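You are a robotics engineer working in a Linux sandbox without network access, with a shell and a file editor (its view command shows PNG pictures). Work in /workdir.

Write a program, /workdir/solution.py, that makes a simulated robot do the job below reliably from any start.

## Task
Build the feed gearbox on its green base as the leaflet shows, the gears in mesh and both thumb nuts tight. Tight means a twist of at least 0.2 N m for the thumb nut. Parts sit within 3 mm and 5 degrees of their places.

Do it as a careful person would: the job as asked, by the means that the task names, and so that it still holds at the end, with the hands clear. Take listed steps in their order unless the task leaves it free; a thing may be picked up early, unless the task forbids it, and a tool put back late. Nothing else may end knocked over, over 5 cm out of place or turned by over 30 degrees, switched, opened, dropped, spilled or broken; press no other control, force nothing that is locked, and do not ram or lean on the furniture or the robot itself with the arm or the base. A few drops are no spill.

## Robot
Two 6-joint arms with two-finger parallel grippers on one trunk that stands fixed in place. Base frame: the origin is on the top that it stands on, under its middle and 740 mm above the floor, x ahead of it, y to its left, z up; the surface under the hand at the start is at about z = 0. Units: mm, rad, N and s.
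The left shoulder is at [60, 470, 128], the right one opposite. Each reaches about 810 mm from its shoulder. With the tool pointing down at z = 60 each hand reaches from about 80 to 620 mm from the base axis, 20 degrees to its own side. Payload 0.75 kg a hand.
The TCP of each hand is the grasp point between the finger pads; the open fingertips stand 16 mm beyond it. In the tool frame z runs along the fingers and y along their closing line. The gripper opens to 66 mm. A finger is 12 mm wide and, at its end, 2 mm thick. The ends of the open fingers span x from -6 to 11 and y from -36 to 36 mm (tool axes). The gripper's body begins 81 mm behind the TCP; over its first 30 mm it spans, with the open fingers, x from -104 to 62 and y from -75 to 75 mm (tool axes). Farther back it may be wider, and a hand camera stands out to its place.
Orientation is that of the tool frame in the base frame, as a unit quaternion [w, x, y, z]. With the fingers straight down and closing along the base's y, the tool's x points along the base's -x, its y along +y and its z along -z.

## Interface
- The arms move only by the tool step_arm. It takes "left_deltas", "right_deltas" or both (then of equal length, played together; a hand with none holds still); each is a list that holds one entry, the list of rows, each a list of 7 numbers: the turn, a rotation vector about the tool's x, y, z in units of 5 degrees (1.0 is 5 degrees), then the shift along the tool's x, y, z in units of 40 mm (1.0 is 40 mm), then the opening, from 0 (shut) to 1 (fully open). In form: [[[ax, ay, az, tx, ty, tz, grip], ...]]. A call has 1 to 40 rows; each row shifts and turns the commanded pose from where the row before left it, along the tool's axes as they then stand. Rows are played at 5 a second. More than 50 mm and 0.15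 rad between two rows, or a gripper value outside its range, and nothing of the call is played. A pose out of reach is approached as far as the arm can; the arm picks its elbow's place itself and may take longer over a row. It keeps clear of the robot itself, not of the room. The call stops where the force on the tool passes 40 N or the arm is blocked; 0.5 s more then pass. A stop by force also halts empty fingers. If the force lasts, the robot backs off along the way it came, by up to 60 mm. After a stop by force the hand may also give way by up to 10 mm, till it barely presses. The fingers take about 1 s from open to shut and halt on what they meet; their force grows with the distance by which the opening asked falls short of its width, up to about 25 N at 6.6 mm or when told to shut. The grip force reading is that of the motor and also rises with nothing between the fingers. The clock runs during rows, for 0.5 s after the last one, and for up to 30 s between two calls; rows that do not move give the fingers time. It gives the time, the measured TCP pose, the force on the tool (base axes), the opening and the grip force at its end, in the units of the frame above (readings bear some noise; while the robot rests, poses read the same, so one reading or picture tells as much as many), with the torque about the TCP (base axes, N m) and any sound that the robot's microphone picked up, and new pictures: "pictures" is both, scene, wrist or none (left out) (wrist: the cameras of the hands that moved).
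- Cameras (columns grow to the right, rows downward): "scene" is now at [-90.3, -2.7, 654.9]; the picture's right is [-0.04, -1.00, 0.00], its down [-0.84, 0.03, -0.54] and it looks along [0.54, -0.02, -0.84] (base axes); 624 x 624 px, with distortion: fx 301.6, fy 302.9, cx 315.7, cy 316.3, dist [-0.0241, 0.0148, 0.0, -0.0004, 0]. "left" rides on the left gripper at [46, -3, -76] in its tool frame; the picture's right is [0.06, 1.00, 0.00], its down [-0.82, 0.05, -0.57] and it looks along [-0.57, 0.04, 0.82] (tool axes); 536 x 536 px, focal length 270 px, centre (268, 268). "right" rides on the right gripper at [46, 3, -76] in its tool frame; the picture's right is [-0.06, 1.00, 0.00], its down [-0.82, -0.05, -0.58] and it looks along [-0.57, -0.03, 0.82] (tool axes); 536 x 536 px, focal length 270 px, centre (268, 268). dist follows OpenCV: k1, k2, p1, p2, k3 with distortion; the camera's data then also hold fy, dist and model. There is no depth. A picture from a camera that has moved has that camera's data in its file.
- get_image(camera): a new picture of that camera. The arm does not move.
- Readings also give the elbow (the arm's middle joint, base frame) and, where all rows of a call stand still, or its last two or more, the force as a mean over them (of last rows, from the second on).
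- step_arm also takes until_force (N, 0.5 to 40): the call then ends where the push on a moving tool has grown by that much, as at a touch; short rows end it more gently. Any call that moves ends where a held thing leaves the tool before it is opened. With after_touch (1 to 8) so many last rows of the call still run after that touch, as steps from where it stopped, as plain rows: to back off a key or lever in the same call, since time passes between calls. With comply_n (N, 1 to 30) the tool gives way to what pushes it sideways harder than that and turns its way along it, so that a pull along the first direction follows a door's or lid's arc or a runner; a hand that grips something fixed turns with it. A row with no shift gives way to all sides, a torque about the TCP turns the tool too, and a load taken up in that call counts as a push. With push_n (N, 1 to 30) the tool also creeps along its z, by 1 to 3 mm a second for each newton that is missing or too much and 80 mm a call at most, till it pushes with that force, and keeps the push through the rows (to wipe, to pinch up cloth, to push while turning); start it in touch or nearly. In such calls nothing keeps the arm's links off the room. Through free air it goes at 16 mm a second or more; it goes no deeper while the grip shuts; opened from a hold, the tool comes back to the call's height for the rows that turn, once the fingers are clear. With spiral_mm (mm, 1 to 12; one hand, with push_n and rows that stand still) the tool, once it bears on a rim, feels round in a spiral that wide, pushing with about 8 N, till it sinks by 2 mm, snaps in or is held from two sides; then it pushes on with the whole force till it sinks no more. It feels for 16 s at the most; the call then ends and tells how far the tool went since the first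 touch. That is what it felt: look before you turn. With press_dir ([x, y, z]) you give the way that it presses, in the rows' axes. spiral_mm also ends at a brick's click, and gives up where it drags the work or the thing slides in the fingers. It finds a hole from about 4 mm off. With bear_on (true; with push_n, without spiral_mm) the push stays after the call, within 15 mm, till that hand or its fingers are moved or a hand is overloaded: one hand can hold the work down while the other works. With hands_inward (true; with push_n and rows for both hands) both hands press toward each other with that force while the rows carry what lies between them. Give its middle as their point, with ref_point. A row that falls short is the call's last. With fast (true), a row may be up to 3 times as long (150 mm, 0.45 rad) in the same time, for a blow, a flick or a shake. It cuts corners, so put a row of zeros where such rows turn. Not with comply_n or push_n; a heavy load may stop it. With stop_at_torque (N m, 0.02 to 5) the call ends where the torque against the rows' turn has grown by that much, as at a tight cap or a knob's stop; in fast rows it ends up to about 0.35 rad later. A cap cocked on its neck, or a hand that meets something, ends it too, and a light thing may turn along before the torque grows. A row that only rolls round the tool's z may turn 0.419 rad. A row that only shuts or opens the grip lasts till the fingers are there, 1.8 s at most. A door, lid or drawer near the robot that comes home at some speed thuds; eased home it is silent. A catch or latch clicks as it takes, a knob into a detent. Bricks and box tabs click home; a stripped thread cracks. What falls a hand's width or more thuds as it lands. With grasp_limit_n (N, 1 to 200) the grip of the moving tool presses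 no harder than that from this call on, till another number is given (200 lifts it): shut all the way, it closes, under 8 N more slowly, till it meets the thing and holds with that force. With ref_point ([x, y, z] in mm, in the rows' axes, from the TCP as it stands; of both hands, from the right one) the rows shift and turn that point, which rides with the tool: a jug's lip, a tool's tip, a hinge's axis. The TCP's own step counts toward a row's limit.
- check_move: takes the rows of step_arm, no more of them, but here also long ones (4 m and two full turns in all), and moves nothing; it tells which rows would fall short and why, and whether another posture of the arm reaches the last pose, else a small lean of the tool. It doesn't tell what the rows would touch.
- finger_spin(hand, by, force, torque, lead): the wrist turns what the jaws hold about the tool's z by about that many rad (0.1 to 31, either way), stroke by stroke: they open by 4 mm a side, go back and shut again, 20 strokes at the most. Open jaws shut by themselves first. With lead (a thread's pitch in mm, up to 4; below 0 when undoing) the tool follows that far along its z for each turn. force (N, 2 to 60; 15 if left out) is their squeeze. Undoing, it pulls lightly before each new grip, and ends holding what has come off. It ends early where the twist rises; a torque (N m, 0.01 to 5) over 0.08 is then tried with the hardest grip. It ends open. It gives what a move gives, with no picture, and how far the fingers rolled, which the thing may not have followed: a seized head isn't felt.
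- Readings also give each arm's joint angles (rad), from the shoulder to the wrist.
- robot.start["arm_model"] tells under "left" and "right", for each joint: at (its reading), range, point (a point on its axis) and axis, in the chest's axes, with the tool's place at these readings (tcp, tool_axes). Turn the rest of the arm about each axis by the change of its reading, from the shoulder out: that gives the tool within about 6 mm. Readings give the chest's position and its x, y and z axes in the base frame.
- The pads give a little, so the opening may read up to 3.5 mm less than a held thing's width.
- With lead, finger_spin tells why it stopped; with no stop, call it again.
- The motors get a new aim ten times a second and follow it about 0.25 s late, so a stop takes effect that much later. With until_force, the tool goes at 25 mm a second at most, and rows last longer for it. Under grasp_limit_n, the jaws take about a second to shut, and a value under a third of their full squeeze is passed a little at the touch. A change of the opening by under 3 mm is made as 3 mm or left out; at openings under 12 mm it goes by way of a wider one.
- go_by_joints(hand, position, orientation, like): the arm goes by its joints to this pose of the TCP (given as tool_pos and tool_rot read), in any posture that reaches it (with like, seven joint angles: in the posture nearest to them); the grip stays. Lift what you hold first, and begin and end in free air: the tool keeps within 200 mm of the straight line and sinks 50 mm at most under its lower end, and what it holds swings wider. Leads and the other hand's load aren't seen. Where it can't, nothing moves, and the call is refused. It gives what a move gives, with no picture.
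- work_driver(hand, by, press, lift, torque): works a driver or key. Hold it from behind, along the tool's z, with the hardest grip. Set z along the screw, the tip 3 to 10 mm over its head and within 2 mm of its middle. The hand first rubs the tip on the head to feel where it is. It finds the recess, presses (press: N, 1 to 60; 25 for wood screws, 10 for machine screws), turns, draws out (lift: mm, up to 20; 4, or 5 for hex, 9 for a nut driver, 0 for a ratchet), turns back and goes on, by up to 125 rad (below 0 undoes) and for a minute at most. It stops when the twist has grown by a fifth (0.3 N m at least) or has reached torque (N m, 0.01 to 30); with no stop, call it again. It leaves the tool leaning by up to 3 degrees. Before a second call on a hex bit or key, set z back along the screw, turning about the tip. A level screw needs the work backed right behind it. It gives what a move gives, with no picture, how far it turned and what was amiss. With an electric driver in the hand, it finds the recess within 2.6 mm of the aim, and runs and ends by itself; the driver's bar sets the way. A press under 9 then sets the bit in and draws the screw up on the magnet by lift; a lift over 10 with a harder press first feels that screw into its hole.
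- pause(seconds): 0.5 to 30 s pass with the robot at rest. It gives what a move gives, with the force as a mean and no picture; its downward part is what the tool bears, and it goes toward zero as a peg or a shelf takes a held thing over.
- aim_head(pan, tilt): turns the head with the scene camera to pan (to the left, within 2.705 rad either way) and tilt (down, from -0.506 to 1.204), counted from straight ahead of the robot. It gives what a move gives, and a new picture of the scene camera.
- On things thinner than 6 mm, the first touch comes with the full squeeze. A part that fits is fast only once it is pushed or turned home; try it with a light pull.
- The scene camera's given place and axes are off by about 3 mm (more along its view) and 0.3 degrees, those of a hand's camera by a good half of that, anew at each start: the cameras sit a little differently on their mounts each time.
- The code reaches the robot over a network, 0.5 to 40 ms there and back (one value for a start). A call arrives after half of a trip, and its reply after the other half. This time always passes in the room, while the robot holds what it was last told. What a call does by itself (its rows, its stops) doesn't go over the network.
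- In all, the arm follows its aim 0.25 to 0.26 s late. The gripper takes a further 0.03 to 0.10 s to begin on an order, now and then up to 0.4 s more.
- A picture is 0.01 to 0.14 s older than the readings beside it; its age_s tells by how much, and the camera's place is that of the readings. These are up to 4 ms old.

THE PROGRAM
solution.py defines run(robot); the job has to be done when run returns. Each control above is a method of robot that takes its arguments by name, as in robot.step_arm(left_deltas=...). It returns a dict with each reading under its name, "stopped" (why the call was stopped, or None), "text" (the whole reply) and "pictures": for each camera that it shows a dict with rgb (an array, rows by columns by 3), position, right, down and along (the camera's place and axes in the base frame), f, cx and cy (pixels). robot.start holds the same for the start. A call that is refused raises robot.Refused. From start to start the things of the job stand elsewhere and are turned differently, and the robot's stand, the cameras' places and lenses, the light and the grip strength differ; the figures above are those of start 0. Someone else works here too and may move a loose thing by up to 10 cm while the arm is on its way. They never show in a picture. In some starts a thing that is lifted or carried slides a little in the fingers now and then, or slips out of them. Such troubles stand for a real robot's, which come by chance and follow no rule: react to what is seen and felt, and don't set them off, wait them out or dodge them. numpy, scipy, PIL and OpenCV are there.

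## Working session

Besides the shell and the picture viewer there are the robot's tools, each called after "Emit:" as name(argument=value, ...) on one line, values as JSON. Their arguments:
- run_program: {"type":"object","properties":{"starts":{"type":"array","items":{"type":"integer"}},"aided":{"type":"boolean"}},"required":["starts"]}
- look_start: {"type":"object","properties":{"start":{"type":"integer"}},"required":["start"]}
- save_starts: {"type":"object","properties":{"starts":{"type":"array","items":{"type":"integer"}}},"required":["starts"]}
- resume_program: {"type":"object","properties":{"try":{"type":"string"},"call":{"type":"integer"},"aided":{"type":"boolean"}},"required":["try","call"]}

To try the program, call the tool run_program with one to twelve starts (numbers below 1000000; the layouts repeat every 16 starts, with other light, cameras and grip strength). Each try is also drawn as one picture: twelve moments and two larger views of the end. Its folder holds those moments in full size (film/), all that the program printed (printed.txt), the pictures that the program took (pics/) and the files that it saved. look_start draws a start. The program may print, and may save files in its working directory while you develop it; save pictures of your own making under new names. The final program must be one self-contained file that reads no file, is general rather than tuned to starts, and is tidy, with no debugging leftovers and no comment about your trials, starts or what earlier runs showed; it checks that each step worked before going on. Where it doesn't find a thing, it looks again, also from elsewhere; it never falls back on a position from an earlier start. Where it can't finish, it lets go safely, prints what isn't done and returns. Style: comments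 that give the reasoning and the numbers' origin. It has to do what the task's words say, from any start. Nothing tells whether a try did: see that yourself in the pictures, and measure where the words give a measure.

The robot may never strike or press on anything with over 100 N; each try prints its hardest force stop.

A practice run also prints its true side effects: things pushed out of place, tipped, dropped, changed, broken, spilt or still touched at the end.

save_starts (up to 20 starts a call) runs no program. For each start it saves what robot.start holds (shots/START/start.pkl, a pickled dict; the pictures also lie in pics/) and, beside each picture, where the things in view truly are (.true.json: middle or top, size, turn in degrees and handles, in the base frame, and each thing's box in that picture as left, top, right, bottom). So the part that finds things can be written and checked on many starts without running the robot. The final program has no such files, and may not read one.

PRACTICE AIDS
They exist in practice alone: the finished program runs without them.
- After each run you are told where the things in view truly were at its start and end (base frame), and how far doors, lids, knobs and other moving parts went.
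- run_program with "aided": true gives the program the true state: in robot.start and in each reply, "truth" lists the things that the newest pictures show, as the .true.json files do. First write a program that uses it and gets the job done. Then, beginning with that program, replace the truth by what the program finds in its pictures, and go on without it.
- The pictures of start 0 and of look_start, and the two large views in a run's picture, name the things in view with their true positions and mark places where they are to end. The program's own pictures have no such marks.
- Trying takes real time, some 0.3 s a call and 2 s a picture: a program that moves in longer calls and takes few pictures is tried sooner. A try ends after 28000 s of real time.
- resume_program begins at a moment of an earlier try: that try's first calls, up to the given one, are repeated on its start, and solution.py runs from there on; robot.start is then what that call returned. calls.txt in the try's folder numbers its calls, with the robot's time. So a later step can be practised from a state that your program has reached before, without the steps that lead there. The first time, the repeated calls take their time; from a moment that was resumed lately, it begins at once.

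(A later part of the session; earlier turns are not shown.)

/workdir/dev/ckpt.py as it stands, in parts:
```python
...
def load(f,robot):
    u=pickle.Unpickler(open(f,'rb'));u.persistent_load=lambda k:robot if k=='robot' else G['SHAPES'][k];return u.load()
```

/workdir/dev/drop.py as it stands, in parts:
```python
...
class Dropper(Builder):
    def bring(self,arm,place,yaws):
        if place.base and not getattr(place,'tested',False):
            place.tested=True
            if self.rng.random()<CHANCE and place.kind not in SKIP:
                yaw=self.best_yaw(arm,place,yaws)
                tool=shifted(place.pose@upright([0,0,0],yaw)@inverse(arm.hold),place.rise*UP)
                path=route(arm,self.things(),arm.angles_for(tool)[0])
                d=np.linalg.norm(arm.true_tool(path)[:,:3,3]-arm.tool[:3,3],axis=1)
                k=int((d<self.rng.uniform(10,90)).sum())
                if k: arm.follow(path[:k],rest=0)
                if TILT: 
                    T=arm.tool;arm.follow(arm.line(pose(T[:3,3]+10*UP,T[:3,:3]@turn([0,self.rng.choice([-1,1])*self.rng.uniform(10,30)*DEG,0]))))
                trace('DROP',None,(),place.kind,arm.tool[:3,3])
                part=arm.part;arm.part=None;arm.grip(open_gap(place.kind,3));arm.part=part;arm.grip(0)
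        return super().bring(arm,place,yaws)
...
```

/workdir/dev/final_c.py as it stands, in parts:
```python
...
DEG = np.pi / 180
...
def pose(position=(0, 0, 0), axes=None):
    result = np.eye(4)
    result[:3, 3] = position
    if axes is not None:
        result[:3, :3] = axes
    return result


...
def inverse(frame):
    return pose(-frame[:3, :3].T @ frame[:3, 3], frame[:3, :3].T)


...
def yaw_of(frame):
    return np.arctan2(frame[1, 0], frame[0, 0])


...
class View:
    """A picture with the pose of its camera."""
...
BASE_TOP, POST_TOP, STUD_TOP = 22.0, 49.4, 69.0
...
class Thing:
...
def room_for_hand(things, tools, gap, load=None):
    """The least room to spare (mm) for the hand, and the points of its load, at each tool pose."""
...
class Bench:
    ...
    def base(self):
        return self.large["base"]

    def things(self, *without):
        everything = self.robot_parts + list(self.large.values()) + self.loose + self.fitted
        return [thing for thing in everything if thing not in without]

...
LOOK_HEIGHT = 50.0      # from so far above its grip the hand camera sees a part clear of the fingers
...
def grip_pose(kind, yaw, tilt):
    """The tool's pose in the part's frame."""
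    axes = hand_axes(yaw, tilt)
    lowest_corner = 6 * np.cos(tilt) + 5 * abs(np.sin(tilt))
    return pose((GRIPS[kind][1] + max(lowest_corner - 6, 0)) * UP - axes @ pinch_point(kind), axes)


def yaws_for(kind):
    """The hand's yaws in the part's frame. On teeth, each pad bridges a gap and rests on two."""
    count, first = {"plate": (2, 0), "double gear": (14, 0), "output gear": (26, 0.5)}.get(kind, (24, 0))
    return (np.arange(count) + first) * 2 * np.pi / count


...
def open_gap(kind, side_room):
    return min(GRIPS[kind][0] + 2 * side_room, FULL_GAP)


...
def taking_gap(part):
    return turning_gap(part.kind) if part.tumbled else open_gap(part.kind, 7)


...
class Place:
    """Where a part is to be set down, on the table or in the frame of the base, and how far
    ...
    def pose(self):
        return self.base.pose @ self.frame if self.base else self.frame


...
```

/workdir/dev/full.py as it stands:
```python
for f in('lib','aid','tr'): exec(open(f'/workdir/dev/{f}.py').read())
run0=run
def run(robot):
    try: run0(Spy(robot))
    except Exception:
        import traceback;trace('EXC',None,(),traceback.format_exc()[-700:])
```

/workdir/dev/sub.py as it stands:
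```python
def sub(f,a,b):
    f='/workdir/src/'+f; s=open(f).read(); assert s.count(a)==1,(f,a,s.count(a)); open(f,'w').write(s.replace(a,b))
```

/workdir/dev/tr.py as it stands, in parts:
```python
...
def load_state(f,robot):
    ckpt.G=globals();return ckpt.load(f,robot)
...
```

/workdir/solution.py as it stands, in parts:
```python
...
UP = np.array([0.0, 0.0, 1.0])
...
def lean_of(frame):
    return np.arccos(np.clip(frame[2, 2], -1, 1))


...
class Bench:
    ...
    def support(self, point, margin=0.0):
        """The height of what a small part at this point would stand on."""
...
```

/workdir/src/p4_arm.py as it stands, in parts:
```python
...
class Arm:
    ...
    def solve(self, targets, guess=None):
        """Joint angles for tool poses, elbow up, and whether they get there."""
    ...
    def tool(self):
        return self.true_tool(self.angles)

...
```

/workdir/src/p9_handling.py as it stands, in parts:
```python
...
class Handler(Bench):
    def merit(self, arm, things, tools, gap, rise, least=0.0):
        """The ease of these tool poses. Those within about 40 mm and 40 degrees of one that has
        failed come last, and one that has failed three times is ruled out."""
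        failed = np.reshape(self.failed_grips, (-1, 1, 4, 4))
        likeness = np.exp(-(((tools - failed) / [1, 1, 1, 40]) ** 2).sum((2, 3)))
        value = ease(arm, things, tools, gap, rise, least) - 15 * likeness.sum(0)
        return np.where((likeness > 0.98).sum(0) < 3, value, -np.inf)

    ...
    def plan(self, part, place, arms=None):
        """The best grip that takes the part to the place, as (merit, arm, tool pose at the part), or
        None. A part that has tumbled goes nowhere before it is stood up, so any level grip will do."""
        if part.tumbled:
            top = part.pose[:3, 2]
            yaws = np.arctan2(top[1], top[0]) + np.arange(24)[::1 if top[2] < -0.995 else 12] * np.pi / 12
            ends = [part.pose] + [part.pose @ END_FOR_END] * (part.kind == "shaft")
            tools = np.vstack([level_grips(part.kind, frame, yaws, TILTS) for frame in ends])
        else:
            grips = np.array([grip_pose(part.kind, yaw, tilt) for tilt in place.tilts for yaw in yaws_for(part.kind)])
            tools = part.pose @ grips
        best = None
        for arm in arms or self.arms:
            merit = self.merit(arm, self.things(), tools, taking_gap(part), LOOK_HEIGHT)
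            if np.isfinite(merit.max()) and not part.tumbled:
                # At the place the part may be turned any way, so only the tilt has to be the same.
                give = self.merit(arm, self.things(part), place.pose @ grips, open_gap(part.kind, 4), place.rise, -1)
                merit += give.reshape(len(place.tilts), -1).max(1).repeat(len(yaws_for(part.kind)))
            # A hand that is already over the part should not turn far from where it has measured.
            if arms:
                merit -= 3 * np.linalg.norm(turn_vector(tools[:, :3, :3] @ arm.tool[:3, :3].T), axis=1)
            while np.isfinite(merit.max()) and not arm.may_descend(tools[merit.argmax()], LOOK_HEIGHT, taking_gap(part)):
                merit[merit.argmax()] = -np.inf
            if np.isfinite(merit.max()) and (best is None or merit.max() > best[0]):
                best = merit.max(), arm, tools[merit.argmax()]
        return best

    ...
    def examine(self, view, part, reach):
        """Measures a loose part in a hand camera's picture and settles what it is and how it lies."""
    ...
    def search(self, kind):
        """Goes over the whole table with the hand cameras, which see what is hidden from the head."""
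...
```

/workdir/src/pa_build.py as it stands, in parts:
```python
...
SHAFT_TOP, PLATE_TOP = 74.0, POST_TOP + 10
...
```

View /tmp/m.png

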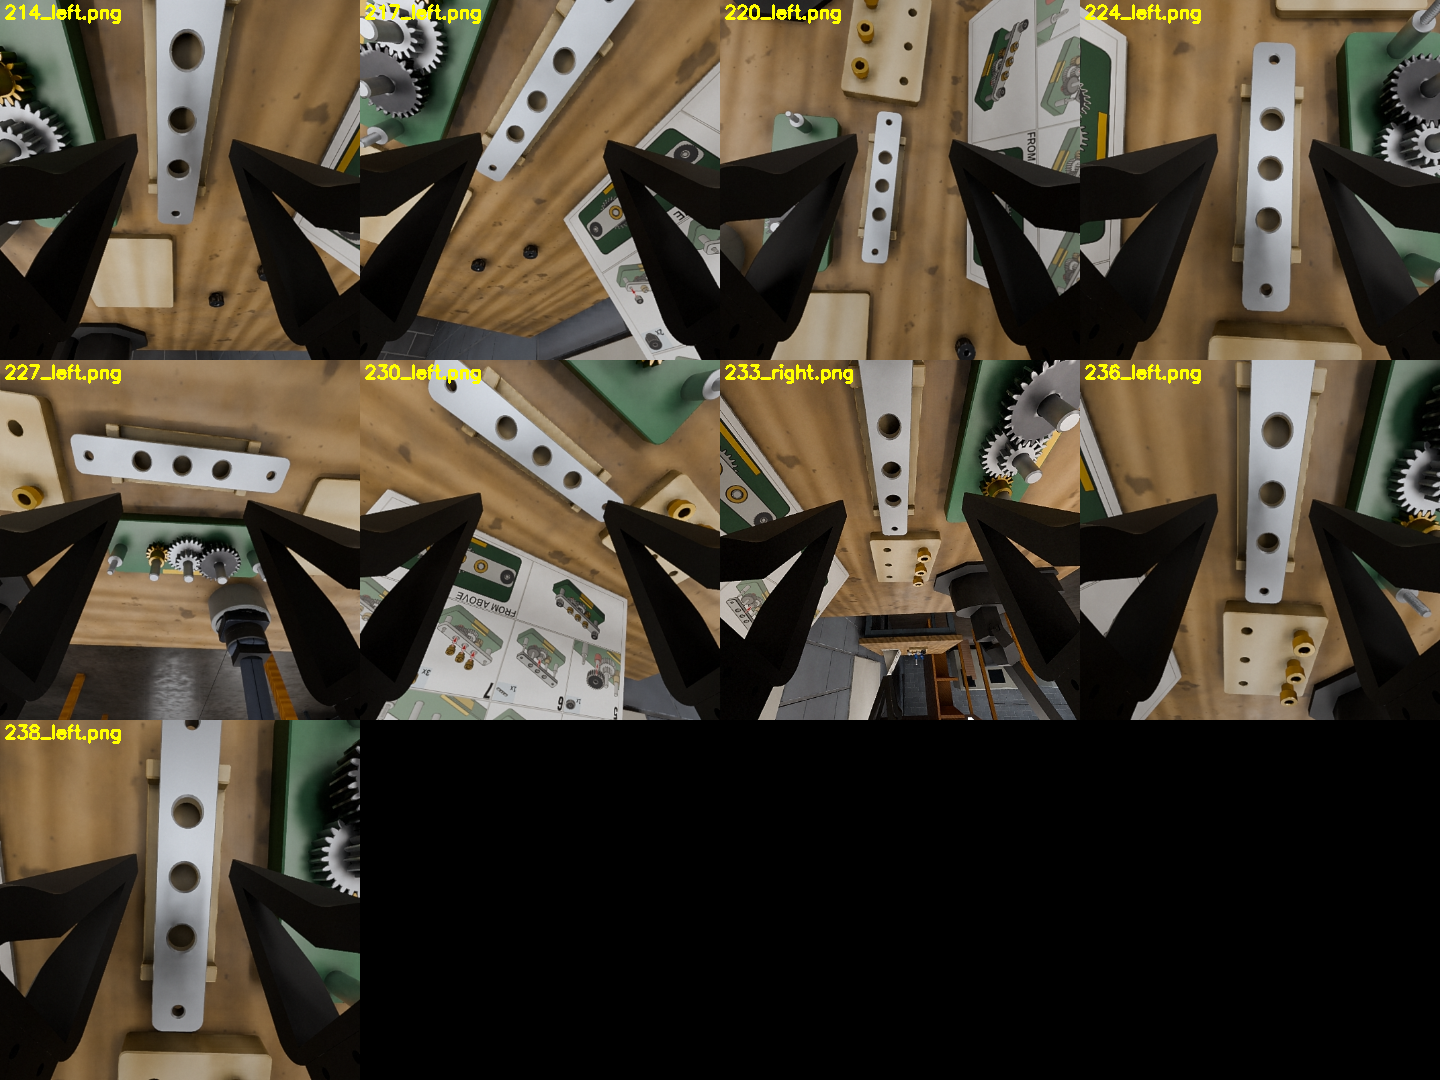

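```bash
cd /workdir; cp dev/full.py solution.py; cat src/p2_vision.py | sed -n 1,204p
```

```text
# ======================================================================================
# Pictures: a shape is found by sliding its projected edges over the picture, and then
# measured by moving its pose until those edges lie on the picture's.
# ======================================================================================

class View:
    """A picture with the pose of its camera."""

    def __init__(self, picture, camera=None, hues_only=False):
        self.picture = picture
        self.rgb = np.asarray(picture["rgb"])[..., :3].astype(np.float32)
        self.size = np.array(self.rgb.shape[1::-1])
        self.focal = np.array([picture["f"], picture.get("fy") or picture["f"]])
        self.centre = np.array([picture["cx"], picture["cy"]]) - 0.5
        self.dist = picture.get("dist")
        self.camera = camera if camera is not None else pose(
            picture["position"], square_axes(np.transpose([picture[k] for k in ("right", "down", "along")])))
        self.blind = np.zeros(self.rgb.shape[:2], bool)
        # The root evens out the contrast of dark and bright parts; the scale undoes exposure.
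        level = np.sqrt(self.rgb * (150 / max(np.percentile(self.rgb.max(2), 80), 30)) + 8)
        red, green, blue = cv2.split(cv2.GaussianBlur(level, (0, 0), 0.8))
        self.layers = cv2.merge([(red + green + blue) / 3, 1.5 * (red - green), green - blue])
        if hues_only:
            self.layers = 16 * cv2.merge([np.log(red / green), np.log(green / blue)])
        across, down = (cv2.Sobel(self.layers, cv2.CV_32F, k, 1 - k, scale=1 / 8) for k in (1, 0))
        xx, yy, xy = (across ** 2).sum(2), (down ** 2).sum(2), (across * down).sum(2)
        # Gradients under `faint` are grain and wood figure. Above it only their direction
        # counts, stored as cosine and sine of twice the angle, as the sign is not known.
        self.faint = 0.08 + 1.5 * np.sqrt(np.percentile(xx + yy, 40))
        self.directions = cv2.merge([xx - yy, 2 * xy]) / (xx + yy + self.faint ** 2)[..., None]

    def hues(self):
        """The same view without light and shade, which blur the outline of a lying shaft."""
        view = View(self.picture, self.camera, hues_only=True)
        view.blind = self.blind
        return view

    def tinted(self, colour):
        """The same view with no edges but those within 5 px of a colour (weights on log r, g, b)."""
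        strength = np.log(cv2.blur(self.rgb, (3, 3)) + 6) @ colour
        mask = cv2.dilate(np.uint8(strength > np.median(strength[~self.blind]) + 0.35), np.ones((11, 11), np.uint8))
        view = copy.copy(self)
        view.directions = self.directions * mask[..., None]
        vars(view).pop("padded_field", None)
        return view

    def project(self, points):
        local = carry(inverse(self.camera), points)
        flat = local[..., :2] / np.maximum(local[..., 2:], 1.0)
        if self.dist is not None:
            k1, k2, p1, p2, k3 = self.dist
            x, y = flat[..., 0], flat[..., 1]
            r2 = np.minimum(x * x + y * y, 4.0)
            radial = 1 + r2 * (k1 + r2 * (k2 + r2 * k3))
            flat = np.stack([x * radial + 2 * p1 * x * y + p2 * (r2 + 2 * x * x),
                             y * radial + 2 * p2 * x * y + p1 * (r2 + 2 * y * y)], -1)
        return flat * self.focal + self.centre

    def on_level(self, pixels, z):
        """Where the rays of these pixels meet the level z."""
        flat = (np.asarray(pixels, float) - self.centre) / self.focal
        if self.dist is not None:
            flat = cv2.undistortPoints(flat.reshape(-1, 1, 2), np.eye(3),
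                                       np.array(self.dist, float)).reshape(flat.shape)
        rays = np.concatenate([flat, np.ones_like(flat[..., :1])], -1) @ self.camera[:3, :3].T
        return self.camera[:3, 3] + rays * (z - self.camera[2, 3]) / np.minimum(rays[..., 2:], -1e-3)

    def shows(self, pixels):
        inside = ((pixels > 4) & (pixels < self.size - 5)).all(-1)
        index = np.clip(np.round(pixels), 0, self.size - 1).astype(int)
        return inside & ~self.blind[index[..., 1], index[..., 0]]

    def sample(self, image, pixels):
        grid = np.asarray(pixels, np.float32).reshape(len(pixels), -1, 2)
        values = cv2.remap(image, grid, None, cv2.INTER_LINEAR, borderMode=cv2.BORDER_REPLICATE)
        return values.reshape(np.shape(pixels)[:-1] + image.shape[2:])

    def visible_edges(self, shape, frame, others=(), masked=True):
        """The shape's edges in sight, in its own frame. `others` are (shape, pose) pairs."""
        eye = self.camera[:3, 3]
        points, tangents = shape.edges(carry(inverse(frame), eye))
        keep = ~shape.hides(points, carry(inverse(frame), eye), -0.4)
        world = carry(frame, points)
        for other, place in others:
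            keep &= ~other.hides(carry(inverse(place), world), carry(inverse(place), eye), 1.0)
        if masked:
            keep &= self.shows(self.project(world))
        return points[keep], tangents[keep]

    def normals(self, frame, points, tangents):
        pixels = self.project(carry(frame, points))
        along = unit(self.project(carry(frame, points + 0.1 * tangents)) - pixels)
        return pixels, np.c_[along[:, 1], -along[:, 0]]

    def agreement(self, frame, points, tangents):
        """How well these edges are borne out: 1 where all are sharp, about 0 on clutter."""
        if len(points) < 8:
            return 0.0
        pixels, normals = self.normals(frame, points, tangents)
        return float((self.sample(self.directions, pixels) * doubled(normals)).sum(1).mean())

    def slide(self, shape, frame, reach, others=()):
        """The best level shift of the pose within `reach` mm, as (agreement, pose)."""
        points, tangents = self.visible_edges(shape, frame, others, masked=False)
        if len(points) < 8:
            return 0.0, frame
        anchor = carry(frame, points.mean(0))
        span = int(np.clip(reach * self.focal[0] / np.linalg.norm(anchor - self.camera[:3, 3]), 1, 70))
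        pixels, normals = self.normals(frame, points, tangents)
        field, seen = self.padded_field
        total, count = np.zeros((2, 2 * span + 1, 2 * span + 1), np.float32)
        inside = ((pixels > -span) & (pixels < self.size + span - 1)).all(1)
        corners = np.round(pixels[inside]).astype(int) + 140 - span
        for (x, y), (cos, sin) in zip(corners, doubled(normals[inside]).astype(np.float32)):
            window = np.s_[y:y + 2 * span + 1, x:x + 2 * span + 1]
            total += cos * field[0][window] + sin * field[1][window]
            count += seen[window]
        # A thing that is mostly out of sight must not win on a few lucky edges.
        total /= np.maximum(count, 0.5 * len(points))
        y, x = np.unravel_index(total.argmax(), total.shape)
        found = self.on_level(self.project(anchor) + [x - span, y - span], anchor[2])
        return float(total[y, x]), shifted(frame, found - anchor)

    def padded_field(self):
        soft = cv2.GaussianBlur(self.directions, (0, 0), 0.8) * ~self.blind[..., None]
        return [np.pad(soft[..., k], 140) for k in (0, 1)], np.pad((~self.blind).astype(np.float32), 140)

    def nearest_edges(self, pixels, normals, reach):
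        """Offset along each normal to the most likely edge, and how clear that edge is."""
        steps = np.arange(-np.ceil(reach) - 1.5, np.ceil(reach) + 1.6, 0.5)
        values = self.sample(self.layers, pixels[:, None] + steps[:, None] * normals[:, None])
        slope = np.linalg.norm(values[:, 4:] - values[:, :-4], axis=2) / 2
        steps = steps[3:-3]
        before, peak, after = slope[:, :-2], slope[:, 1:-1], slope[:, 2:]
        clear = peak / (peak + 1.5 * self.faint) * ((peak >= before) & (peak > after))
        best = (clear * np.exp(-0.7 * (steps / reach) ** 2)).argmax(1)
        before, peak, after, clear = (a[np.arange(len(best)), best] for a in (before, peak, after, clear))
        fraction = 0.25 * (before - after) / np.minimum(before - 2 * peak + after, -1e-6)
        offsets = steps[best] + np.clip(fraction, -0.25, 0.25)
        aligned = (self.sample(self.directions, pixels + offsets[:, None] * normals) * doubled(normals)).sum(1)
        return offsets, (clear > 0) * np.clip(aligned, 0, 1)

    def fit(self, shape, start, doubt, others=(), expected=None, pivot=None, reaches=(4, 3, 2, 1.5, 1.5)):
        """Refines a pose. `doubt` is the covariance of the expected pose, about the pivot."""
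        expected = start if expected is None else expected
        pivot = expected[:3, 3] if pivot is None else pivot
        stiffness = np.linalg.inv(doubt)
        frame, weight = start, np.zeros((6, 6))
        for reach in reaches:
            points, tangents = self.visible_edges(shape, frame, others)
            if len(points) < 8:
                return Sighting(frame, 0.0, 0, weight)
            pixels, normals = self.normals(frame, points, tangents)
            offsets, trust = self.nearest_edges(pixels, normals, reach)
            world = carry(frame, points)
            slopes = np.stack([((self.project(world + 0.01 * axis) - pixels) * normals).sum(1) / 0.01
                               for axis in np.eye(3)], 1)
            slopes = np.c_[slopes, np.cross(world - pivot, slopes)]
            away, change = change_between(expected, frame, pivot), np.zeros(6)
            for _ in range(3):
                # Neighbouring samples share their errors, so each counts as good to 0.7 px only.
                weights = trust / (1 + ((offsets - slopes @ change) / (0.3 * reach)) ** 2) / 0.7 ** 2
                weight = slopes.T @ (weights[:, None] * slopes)
                change = np.linalg.solve(weight + stiffness, slopes.T @ (weights * offsets) - stiffness @ away)
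            frame = changed(frame, change, pivot)
        return Sighting(frame, self.agreement(frame, points, tangents), len(points), weight)

    def locate(self, shape, candidates, doubt, reach, others=(), reaches=(4, 3, 2, 1.5, 1.5)):
        """Searches within `reach` mm of each of these poses, and measures the best finds."""
        slid = sorted(((*self.slide(shape, frame, reach, others), frame) for frame in candidates), key=lambda s: -s[0])
        return clearest(self.fit(shape, start, doubt, others, frame, start[:3, 3], reaches) for _, start, frame in slid[:3])


class Sighting:
    """A measured pose, the agreement of its edges, their number and their information matrix."""

    def __init__(self, frame, score, count, weight):
        self.pose, self.score, self.count, self.weight = frame, score, count, weight


def clearest(sightings):
    return max(sightings, key=lambda sighting: sighting.score)


def best_after_margins(tries):
    """The clearest of (margin, sighting) pairs, when each has paid its margin."""
    return max(tries, key=lambda option: option[1].score - option[0])[1]


def evidence(sighting, rivals, par=0.7):
    """Where one shape is a part of another, both fit: the one that explains more edges wins.
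    Edges count for it as far as they agree better than this share of the best score."""
    return (sighting.score - par * clearest(rivals).score) * sighting.count


def likeliest(sightings):
    return max(sightings, key=lambda sighting: evidence(sighting, sightings))


def doubled(normals):
    return np.c_[normals[:, 0] ** 2 - normals[:, 1] ** 2, 2 * normals[:, 0] * normals[:, 1]]
```

Emit:
run_program(starts=[1024])

```text
start 1024: the program ran to its end; ended at 1297 s after 496 calls; force stops 0; side effects: none; picture: runs/053_start1024/film.png
truly, at the start (base frame, mm): gear shaft middle [275.0, 387.0, 38.0], turned -94.0 degrees; flanged bush middle [212.0, 391.0, 30.0], turned -94.0 degrees; gear shaft middle [271.0, 331.0, 38.0], turned -94.0 degrees; flanged bush middle [207.0, 336.0, 30.0], turned -94.0 degrees; gear shaft middle [267.0, 275.0, 38.0], turned -94.0 degrees; flanged bush middle [203.0, 280.0, 30.0], turned -94.0 degrees; small pinion middle [436.0, -158.0, 13.0], turned 101.0 degrees; double gear middle [312.0, -93.0, 13.0], turned 164.0 degrees; spacer collar middle [338.0, 18.0, 7.0], turned -95.0 degrees; output gear middle [76.0, -319.0, 6.0], turned 130.0 degrees; bearing plate middle [244.0, 114.0, 25.0], turned -93.0 degrees; thumb nut middle [381.0, -123.0, 9.0], turned 14.0 degrees; thumb nut middle [315.0, -220.0, 9.0], turned 147.0 degrees; leaflet middle [473.0, 192.0, 133.0], turned -89.0 degrees; plate rest middle [244.0, 114.0, 10.0], turned -93.0 degrees; gear board middle [160.0, -150.0, 5.0], turned -90.0 degrees
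truly, at the end (base frame, mm): gear shaft middle [129.0, 59.0, 40.0], turned -156.0 degrees; flanged bush middle [129.0, 59.0, 59.0], turned -150.0 degrees; gear shaft middle [130.0, 140.0, 40.0], turned -134.0 degrees; flanged bush middle [129.0, 140.0, 59.0], turned -136.0 degrees; gear shaft middle [130.0, 100.0, 40.0], turned -125.0 degrees; flanged bush middle [129.0, 100.0, 59.0], turned -121.0 degrees; double gear middle [130.0, 100.0, 35.0], turned -140.0 degrees; output gear middle [129.0, 60.0, 42.0], turned -23.0 degrees; bearing plate middle [129.0, 100.0, 54.0], turned -90.0 degrees; thumb nut middle [130.0, 192.0, 68.0], turned 120.0 degrees; thumb nut middle [129.0, 8.0, 68.0], turned -143.0 degrees; shaft board middle [239.0, 333.0, 10.0], turned -94.0 degrees; leaflet middle [473.0, 192.0, 133.0], turned -89.0 degrees; gear board middle [160.0, -150.0, 5.0], turned -90.0 degrees; plate rest middle [244.0, 114.0, 10.0], turned -93.0 degrees
The gearbox is built, with both nuts tight.
```

```bash
cd /workdir; cp dev/final_c.py solution.py; grep -a -n "plate\|TROUBLE\|SHORT\|asked" runs/053_start1024/trace.txt | sed 's/  */ /g' | cut -c1-220 | head -50; ls runs/053_start1024/ck
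```

```text
133:133 c172 survey [('plate', [241, 115])]
134:134 c173 examine plate plate 0.95 257 [243.02 117.44 18.75] 0.81 
135:135 c174 examine plate plate 0.95 259 [242.83 117.26 18.71] 0.70 
137:137 c178 hold plate 0.86 0.86 [ 0.05 0.08 -0.09 -0.5 -0.05 -0.09] 35.60 
138:138 c179 hold plate 0.88 0.88 [-0.01 0.07 -0.1 -0.32 -0.03 -0.09] 35.60 
140:140 c180 hold plate 0.87 0.87 [ 0.01 0.08 -0.14 -0.33 -0.01 -0.09] 35.60 
019_step0.pkl
034_step1.pkl
055_step2.pkl
073_step3.pkl
104_step4.pkl
126_step5.pkl
147_step6.pkl
170_step7.pkl
190_step8.pkl
208_step9.pkl
231_step10.pkl
250_step11.pkl
282_nut.pkl
358_step12.pkl
371_nut.pkl
```

```bash
cd /workdir; cat dev/lib.py | head -60; cat > /tmp/rp.py <<'E'
for f in('lib','aid','tr'): exec(open(f'/workdir/dev/{f}.py').read())
import json,glob
SAVE=False
def trace(tag,view=None,items=(),*vals): print('  ',tag,*[np.round(v,2) if isinstance(v,(float,np.floating,np.ndarray)) else v for v in vals])
b,*_=load_state('/workdir/runs/053_start1024/ck/170_step7.pkl',None)
def pic(n):
    f=glob.glob(f'/workdir/runs/052_start1024/pics/{n}_*.png')[0];d=json.load(open(f[:-4]+'.json'));d['rgb']=cv2.imread(f)[...,::-1];return d
def look(arm,n,gap):
    p=pic(n);read=View(p).camera@inverse(arm.mount);arm.angles=arm.solve(read)[0];arm.gap=gap;arm.reply={'pictures':{arm.side:p}}
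    class R: start=None
    arm.robot=R;return arm.look()
print('plate',b.large['plate'].pose.round(2),'base',b.base.pose.round(2))
for n,g in [(214,50),(217,66),(220,66),(224,66),(227,66),(230,66),(236,50)]:
    arm=b.arms[0];v=look(arm,n,g);print(n,'tool',arm.tool[:3,3].round(),np.round(arm.tool[:3,2],2))
    part=Thing('plate',b.large['plate'].pose.copy());keep=b.large['plate'];b.large['plate']=part
    ok=b.examine(v,part,16 if g==50 else 30);print('  ',ok,yaw_of(part.pose)/DEG)
    b.large['plate']=keep
E
cd /tmp && python3 /tmp/rp.py
```

```text
import glob,pickle,json,sys,os,time
for _f in sorted(glob.glob('/workdir/src/p*.py')): exec(compile(open(_f).read(),_f,'exec'))
np.set_printoptions(precision=2,suppress=True,linewidth=170)
def draw(view,items,centre=None,half=100,sc=3,gamma=.7,flip=True):
    im=np.clip((view.rgb[...,::-1]/255.)**gamma*270,0,255).astype(np.uint8)
    im=cv2.resize(im,None,fx=sc,fy=sc,interpolation=cv2.INTER_CUBIC); 
    cols=[(255,0,255),(0,255,0),(255,255,0),(0,0,255)]
    for k,it in enumerate(items):
        sh,fr=it[:2]; P,T=view.visible_edges(sh,fr,it[2] if len(it)>2 else ())
        for u in (view.project(carry(fr,P))+.5)*sc-.5: cv2.circle(im,(int(round(u[0])),int(round(u[1]))),1+(sc>3),cols[k%4],-1)
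    if centre is not None:
        u=np.clip(view.project(np.array(centre,float)),half,view.size-half).astype(int); im=im[(u[1]-half)*sc:(u[1]+half)*sc,(u[0]-half)*sc:(u[0]+half)*sc]
    return im[::-1,::-1].copy() if flip else im
def sheet(ims,cols,out='/tmp/m.png'):
    ims=list(ims)
    while len(ims)%cols: ims.append(ims[0]*0)
    cv2.imwrite(out,np.vstack([np.hstack(ims[i:i+cols]) for i in range(0,len(ims),cols)]))
def label(im,t,y=14): cv2.putText(im,t,(3,y),0,.5,(0,0,0),3); cv2.putText(im,t,(3,y),0,.5,(0,255,255),1); return im
def q2R(q): return Rotation.from_quat([q[1],q[2],q[3],q[0]]).as_matrix()
def rectify(v,F,z,half,res=8,gamma=.7):
    g=(np.arange(int(2*half*res))+.5)/res-half
    X,Y=np.meshgrid(g,-g); P=np.stack([X,Y,np.full_like(X,z)],-1)
    u=v.project(carry(F,P)).astype(np.float32)
    im=cv2.remap(v.rgb,u,None,cv2.INTER_CUBIC)
    return np.clip((np.clip(im[...,::-1],0,255)/255.)**gamma*270,0,255).astype(np.uint8)
plate [[ -0.04   1.    -0.   241.95]
 [ -1.    -0.04   0.   115.89]
 [  0.     0.     1.    19.99]
 [  0.     0.     0.     1.  ]] base [[  0.     1.     0.01 129.37]
 [ -1.     0.     0.   101.64]
 [  0.    -0.01   1.     0.21]
 [  0.     0.     0.     1.  ]]
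214 tool [245. 113.  85.] [-0.01  0.01 -1.  ]
   examine plate plate 0.96 256 [244.21 117.64  18.66] 0.54 
   True -92.73939288969589
217 tool [251. 116. 143.] [-0.01  0.01 -1.  ]
   examine plate plate 0.96 261 [244.45 118.03  19.19] 0.85 
   True -92.69774261267364
220 tool [260. 124. 203.] [ 0.01  0.62 -0.78]
   examine plate plate 0.97 311 [243.74 117.85  19.87] 0.17 
   True -92.55267171113536
224 tool [249. 124.  87.] [-0.01 -0.64 -0.77]
   examine plate plate 0.96 311 [242.59 116.34  18.66] 0.27 
   True -92.84078625627107
227 tool [243. 116. 147.] [ 0.01  0.01 -1.  ]
   examine plate plate 0.97 311 [244.67 116.24  18.58] 1.86 
   True -92.66261561454412
230 tool [249. 120. 150.] [ 0.01  0.01 -1.  ]
   examine plate plate 0.97 276 [243.52 116.76  18.82] 1.51 
   True -92.60104132798809
236 tool [250. 119.  85.] [-0.   -0.16 -0.99]
   examine plate plate 0.96 263 [243.12 116.03  18.64] 0.8 
   True -92.71424952224194
```

```bash
cd /tmp; python3 - <<'E'
exec(open('/tmp/rp.py').read().split("print('plate'")[0])
def trace(*a): pass
place=Place('plate',pose([0,0,POST_TOP]),b.base,SHAFT_TOP-POST_TOP)
for a in b.arms: a.may_descend=lambda *x:True
arm=b.arms[0];v=look(arm,214,50);part=b.large['plate'];b.examine(v,part,16)
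print([(t.kind,t.pose[:3,3].round()) for t in b.things()])
grips=np.array([grip_pose('plate',y,t) for t in place.tilts for y in yaws_for('plate')])
for a in b.arms:
    print(a.side,'take',b.merit(a,b.things(),part.pose@grips,taking_gap(part),LOOK_HEIGHT).round(1))
    print(a.side,'give',b.merit(a,b.things(part),place.pose@grips,open_gap('plate',4),place.rise,-1).round(1))
tools=part.pose@grips
for t in b.things():
    print(t.kind,room_for_hand([t],tools,taking_gap(part)).round(1)[:6],room_for_hand([t],place.pose@grips,open_gap('plate',4)).round(1)[:6])
E
```

```text
[('pole', array([0., 0., 0.])), ('foot', array([ 60., 470.,   0.])), ('foot', array([  60., -470.,    0.])), ('leaflet', array([376., 191.,  -0.])), ('base', array([129., 102.,   0.])), ('rest', array([242., 116.,  -0.])), ('board', array([ 160., -147.,   -0.])), ('rack', array([237., 333.,  -0.])), ('plate', array([244., 118.,  19.])), ('bush', array([209., 391.,  20.])), ('bush', array([205., 335.,  20.])), ('bush', array([201., 279.,  20.])), ('nut', array([ 313., -215.,    0.])), ('nut', array([ 377., -118.,    0.])), ('shaft', array([129., 102.,   6.])), ('shaft', array([129., 142.,   6.])), ('shaft', array([129.,  61.,   6.])), ('double gear', array([130., 102.,  22.])), ('pinion', array([130., 142.,  22.])), ('collar', array([129.,  61.,  22.])), ('output gear', array([130.,  62.,  36.]))]
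left take [-inf -inf -inf -inf  7.3  5.1 -inf -inf  7.   5.6 -inf -inf  6.7  5.4 -inf -inf  6.4 -0.7]
left give [13.7 -inf 13.1 -inf 13.2 -inf 12.4 -inf 12.7  9.1 11.4 -inf 11.4  9.1 -inf -inf 11.1 -inf]
right take [-inf -inf -inf -inf -inf -inf -inf -inf  3.7 -inf -inf -inf  3.8 -inf -inf -inf  4.2 -inf]
right give [-inf -inf -inf 13.2 -inf -inf -inf 12.6 -inf -inf -inf 11.4 -inf -inf -inf 10.5  7.5 -inf]
pole [19.9 19.9 19.7 19.7 20.  20. ] [17.3 26.5 32.  14.7  8.1 32. ]
foot [19.9 19.9 19.7 19.7 20.  20. ] [32. 32. 32. 32. 32. 32.]
foot [19.9 19.9 19.7 19.7 20.  20. ] [32. 32. 32. 32. 32. 32.]
leaflet [19.9 19.9 19.7 19.7 20.  20. ] [32. 32. 32. 32. 32. 32.]
base [19.9 19.9 19.7 19.7 20.  20. ] [28.9 28.9 28.6 28.6 29.  29. ]
rest [-0.1 -0.1 -0.3 -0.3  0.1  0. ] [32. 32. 32. 32. 32. 32.]
board [19.9 19.9 19.7 19.7 20.  20. ] [32. 32. 32. 32. 32. 32.]
rack [19.9 19.9 19.7 19.7 20.  20. ] [32. 32. 32. 32. 32. 32.]
plate [6. 6. 6. 6. 6. 6.] [32. 32. 32. 32. 32. 32.]
bush [19.9 19.9 19.7 19.7 20.  20. ] [32. 32. 32. 32. 32. 32.]
bush [19.9 19.9 19.7 19.7 20.  20. ] [32. 32. 32. 32. 32. 32.]
bush [19.9 19.9 19.7 19.7 20.  20. ] [32. 32. 32. 32. 32. 32.]
nut [19.9 19.9 19.7 19.7 20.  20. ] [32. 32. 32. 32. 32. 32.]
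nut [19.9 19.9 19.7 19.7 20.  20. ] [32. 32. 32. 32. 32. 32.]
shaft [19.9 19.9 19.7 19.7 20.  20. ] [14.7 14.7 14.6 14.6 14.7 14.7]
shaft [19.9 19.9 19.7 19.7 20.  20. ] [28.2 28.5 25.5 31.9 31.1 25.8]
shaft [19.9 19.9 19.7 19.7 20.  20. ] [28.  27.7 31.3 25.  25.2 30.6]
double gear [19.9 19.9 19.7 19.7 20.  20. ] [5.7 5.8 6.1 6.1 6.  6. ]
pinion [19.9 19.9 19.7 19.7 20.  20. ] [29.3 30.7 29.6 30.8 29.2 30.7]
collar [19.9 19.9 19.7 19.7 20.  20. ] [32. 32. 32. 32. 32. 32.]
output gear [19.9 19.9 19.7 19.7 20.  20. ] [13.1 11.4 12.8 12.3 14.  11.5]
```

```bash
cd /workdir; python3 - <<'E'
import glob,re,collections,numpy as np
Z=collections.defaultdict(list);rep=[]
for d in sorted(glob.glob('runs/04[38]_*')+glob.glob('runs/05[13]_*')):
    L=open(d+'/trace.txt',errors='ignore').read().split('\n')
    for i,l in enumerate(L):
        m=re.search(r'examine (plate|shaft|bush|nut|collar|pinion|double gear|output gear) .*?\[\s*(\S+)\s+(\S+)\s+(\S+?)\s*\] (\S+)',l)
        if m and float(m[5])<5:
            z=float(m[4]);Z[m[1]].append(z-min([0,4,10,20,22] if m[1]=='shaft' else [0,10,20],key=lambda h:abs(z-h)))
        if m and i+1<len(L) and ' survey ' in L[i+1]: rep.append((d[5:],re.sub(' +',' ',l)[:130]))
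for k,v in Z.items(): print(k,len(v),np.percentile(v,[0,2,10,50,90,100]).round(1))
print(len(rep));[print(*r) for r in rep[:50]]
E
python3 - <<'E'
import glob,cv2,numpy as np
fs=[f for f in sorted(glob.glob('/workdir/runs/052_start1029/pics/*.png')) if (279<=int(f.split('/')[-1][:3])<=292 or 423<=int(f.split('/')[-1][:3])<=434) and 'scene' not in f][:8]
T=[]
for f in fs:
    t=cv2.resize(cv2.imread(f),(360,360));cv2.putText(t,f.split('/')[-1],(4,18),0,0.6,(0,255,255),2);T.append(t)
while len(T)%4:T.append(T[0]*0)
cv2.imwrite('/tmp/m.png',np.vstack([np.hstack(T[i:i+4]) for i in range(0,len(T),4)]))
E
```

```text
shaft 156 [-1.8 -1.3 -0.9 -0.2  0.3  1.1]
double gear 54 [-2.3 -2.  -1.6  0.   1.1  1.9]
pinion 52 [-1.4 -1.3 -0.9 -0.2  0.5  1.5]
collar 50 [-0.6 -0.5 -0.2  0.5  1.4  2. ]
output gear 48 [-2.  -1.8 -1.3 -0.6  0.3  1.2]
plate 48 [-1.9 -1.7 -1.3 -0.3  0.4  1. ]
bush 148 [-1.4 -1.  -0.8  0.2  1.5  2.4]
nut 141 [-1.1 -0.9 -0.4  0.4  1.3  2.2]
12
043_start1000 266 c360 examine nut nut 0.12 152 [ 398.82 -279.78 5.93] 46.08 
043_start1003 058 c78 examine double gear double gear 0.02 280 output gear 0.02 196 [ 55.45 -221.48 -0.03] 0.14 
043_start1004 056 c74 examine output gear double gear 0.06 280 output gear 0.08 196 [ 247.66 -386.11 -0.02] 0.05 
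043_start1007 074 c93 examine output gear double gear 0.33 247 output gear 0.94 196 [239.84 38.47 16.95] 10.34 
043_start1007 903 c397 examine double gear double gear 0.04 272 [ 97.2 -169.52 9.98] 0.19 
043_start1007 1231 c513 examine double gear double gear 0.03 280 [ 57.43 -298.29 10.12] 0.31 
043_start1007 1346 c549 examine double gear double gear 0.31 124 [317.5 311.91 0.44] 0.31 
043_start1007 1371 c564 examine double gear double gear 0.02 266 [398.19 -38.32 0.07] 0.15 
043_start1007 1634 c658 examine double gear double gear 0.31 124 [293.22 264.78 0.22] 0.32 
043_start1009 077 c98 examine bush pinion 0.05 147 bush 0.06 166 [292.05 -73.37 20.01] 179.88 
048_start1023 244 c333 examine shaft nut 0.06 163 shaft 0.36 114 [ 194.93 -163.1 16.01] 90.02 
053_start1024 057 c77 examine double gear double gear 0.02 280 [312.91 -89.14 -0.1 ] 0.10 
```

View /tmp/m.png

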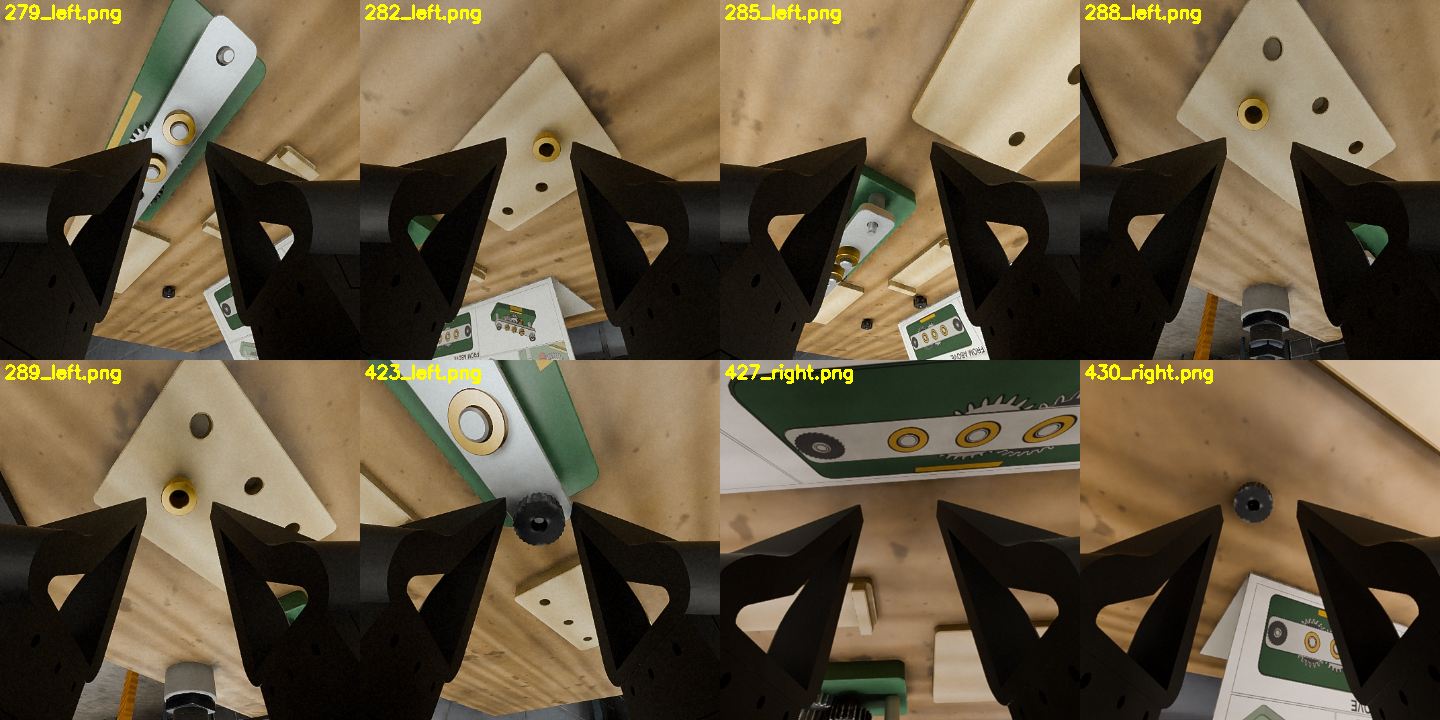

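```bash
cd /workdir; python3 - <<'E'
exec(open('/workdir/dev/sub.py').read())
sub('p9_handling.py','''        best = None
        for arm in arms or self.arms:
            merit = self.merit(arm, self.things(), tools, taking_gap(part), LOOK_HEIGHT)
''','''        # Heights are measured to about 2 mm. What a part stands on is never above it, so the
        # fingertips' room is judged without that error.
        too_low = np.clip(self.support(part.middle) - part.pose[2, 3], 0, 3) * (lean_of(part.pose) < 5 * DEG)
        best = None
        for arm in arms or self.arms:
            merit = self.merit(arm, self.things(), pose(too_low * UP) @ tools, taking_gap(part), LOOK_HEIGHT)
''')
E
cd /tmp; python3 - <<'E'
exec(open('/tmp/rp.py').read().split("print('plate'")[0])
def trace(*a): pass
place=Place('plate',pose([0,0,POST_TOP]),b.base,SHAFT_TOP-POST_TOP)
for a in b.arms: a.may_descend=lambda *x:True
arm=b.arms[0];v=look(arm,214,50);part=b.large['plate'];b.examine(v,part,16)
for z in (20,18.6,18,17):
    part.pose[2,3]=z;p=b.plan(part,place,[arm]);print(z,p and (round(p[0],1),p[2][:3,2].round(2),p[2][:3,3].round(1)))
E
cd /workdir; sed -e 's/k=int((d<self.rng.uniform(10,90)).sum())/k=int(np.ceil(len(path)*self.rng.uniform(*SPAN)))/' dev/drop.py > dev/late.py; (cat dev/late.py; echo "SKIP=();CHANCE=0.3;TILT=False;SPAN=(0.45,0.92)") > solution.py; grep -n "SPAN" solution.py
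```

```text
20 (np.float64(26.1), array([ 0.01, -0.01, -1.  ]), array([244. , 116.2,  38.5]))
18.6 (np.float64(26.1), array([ 0.01, -0.01, -1.  ]), array([244. , 116.2,  37.1]))
18 (np.float64(26.1), array([ 0.01, -0.01, -1.  ]), array([244. , 116.2,  36.5]))
17 (np.float64(26.1), array([ 0.01, -0.01, -1.  ]), array([244. , 116.2,  35.5]))
12:                k=int(np.ceil(len(path)*self.rng.uniform(*SPAN)))
25:SKIP=();CHANCE=0.3;TILT=False;SPAN=(0.45,0.92)
```

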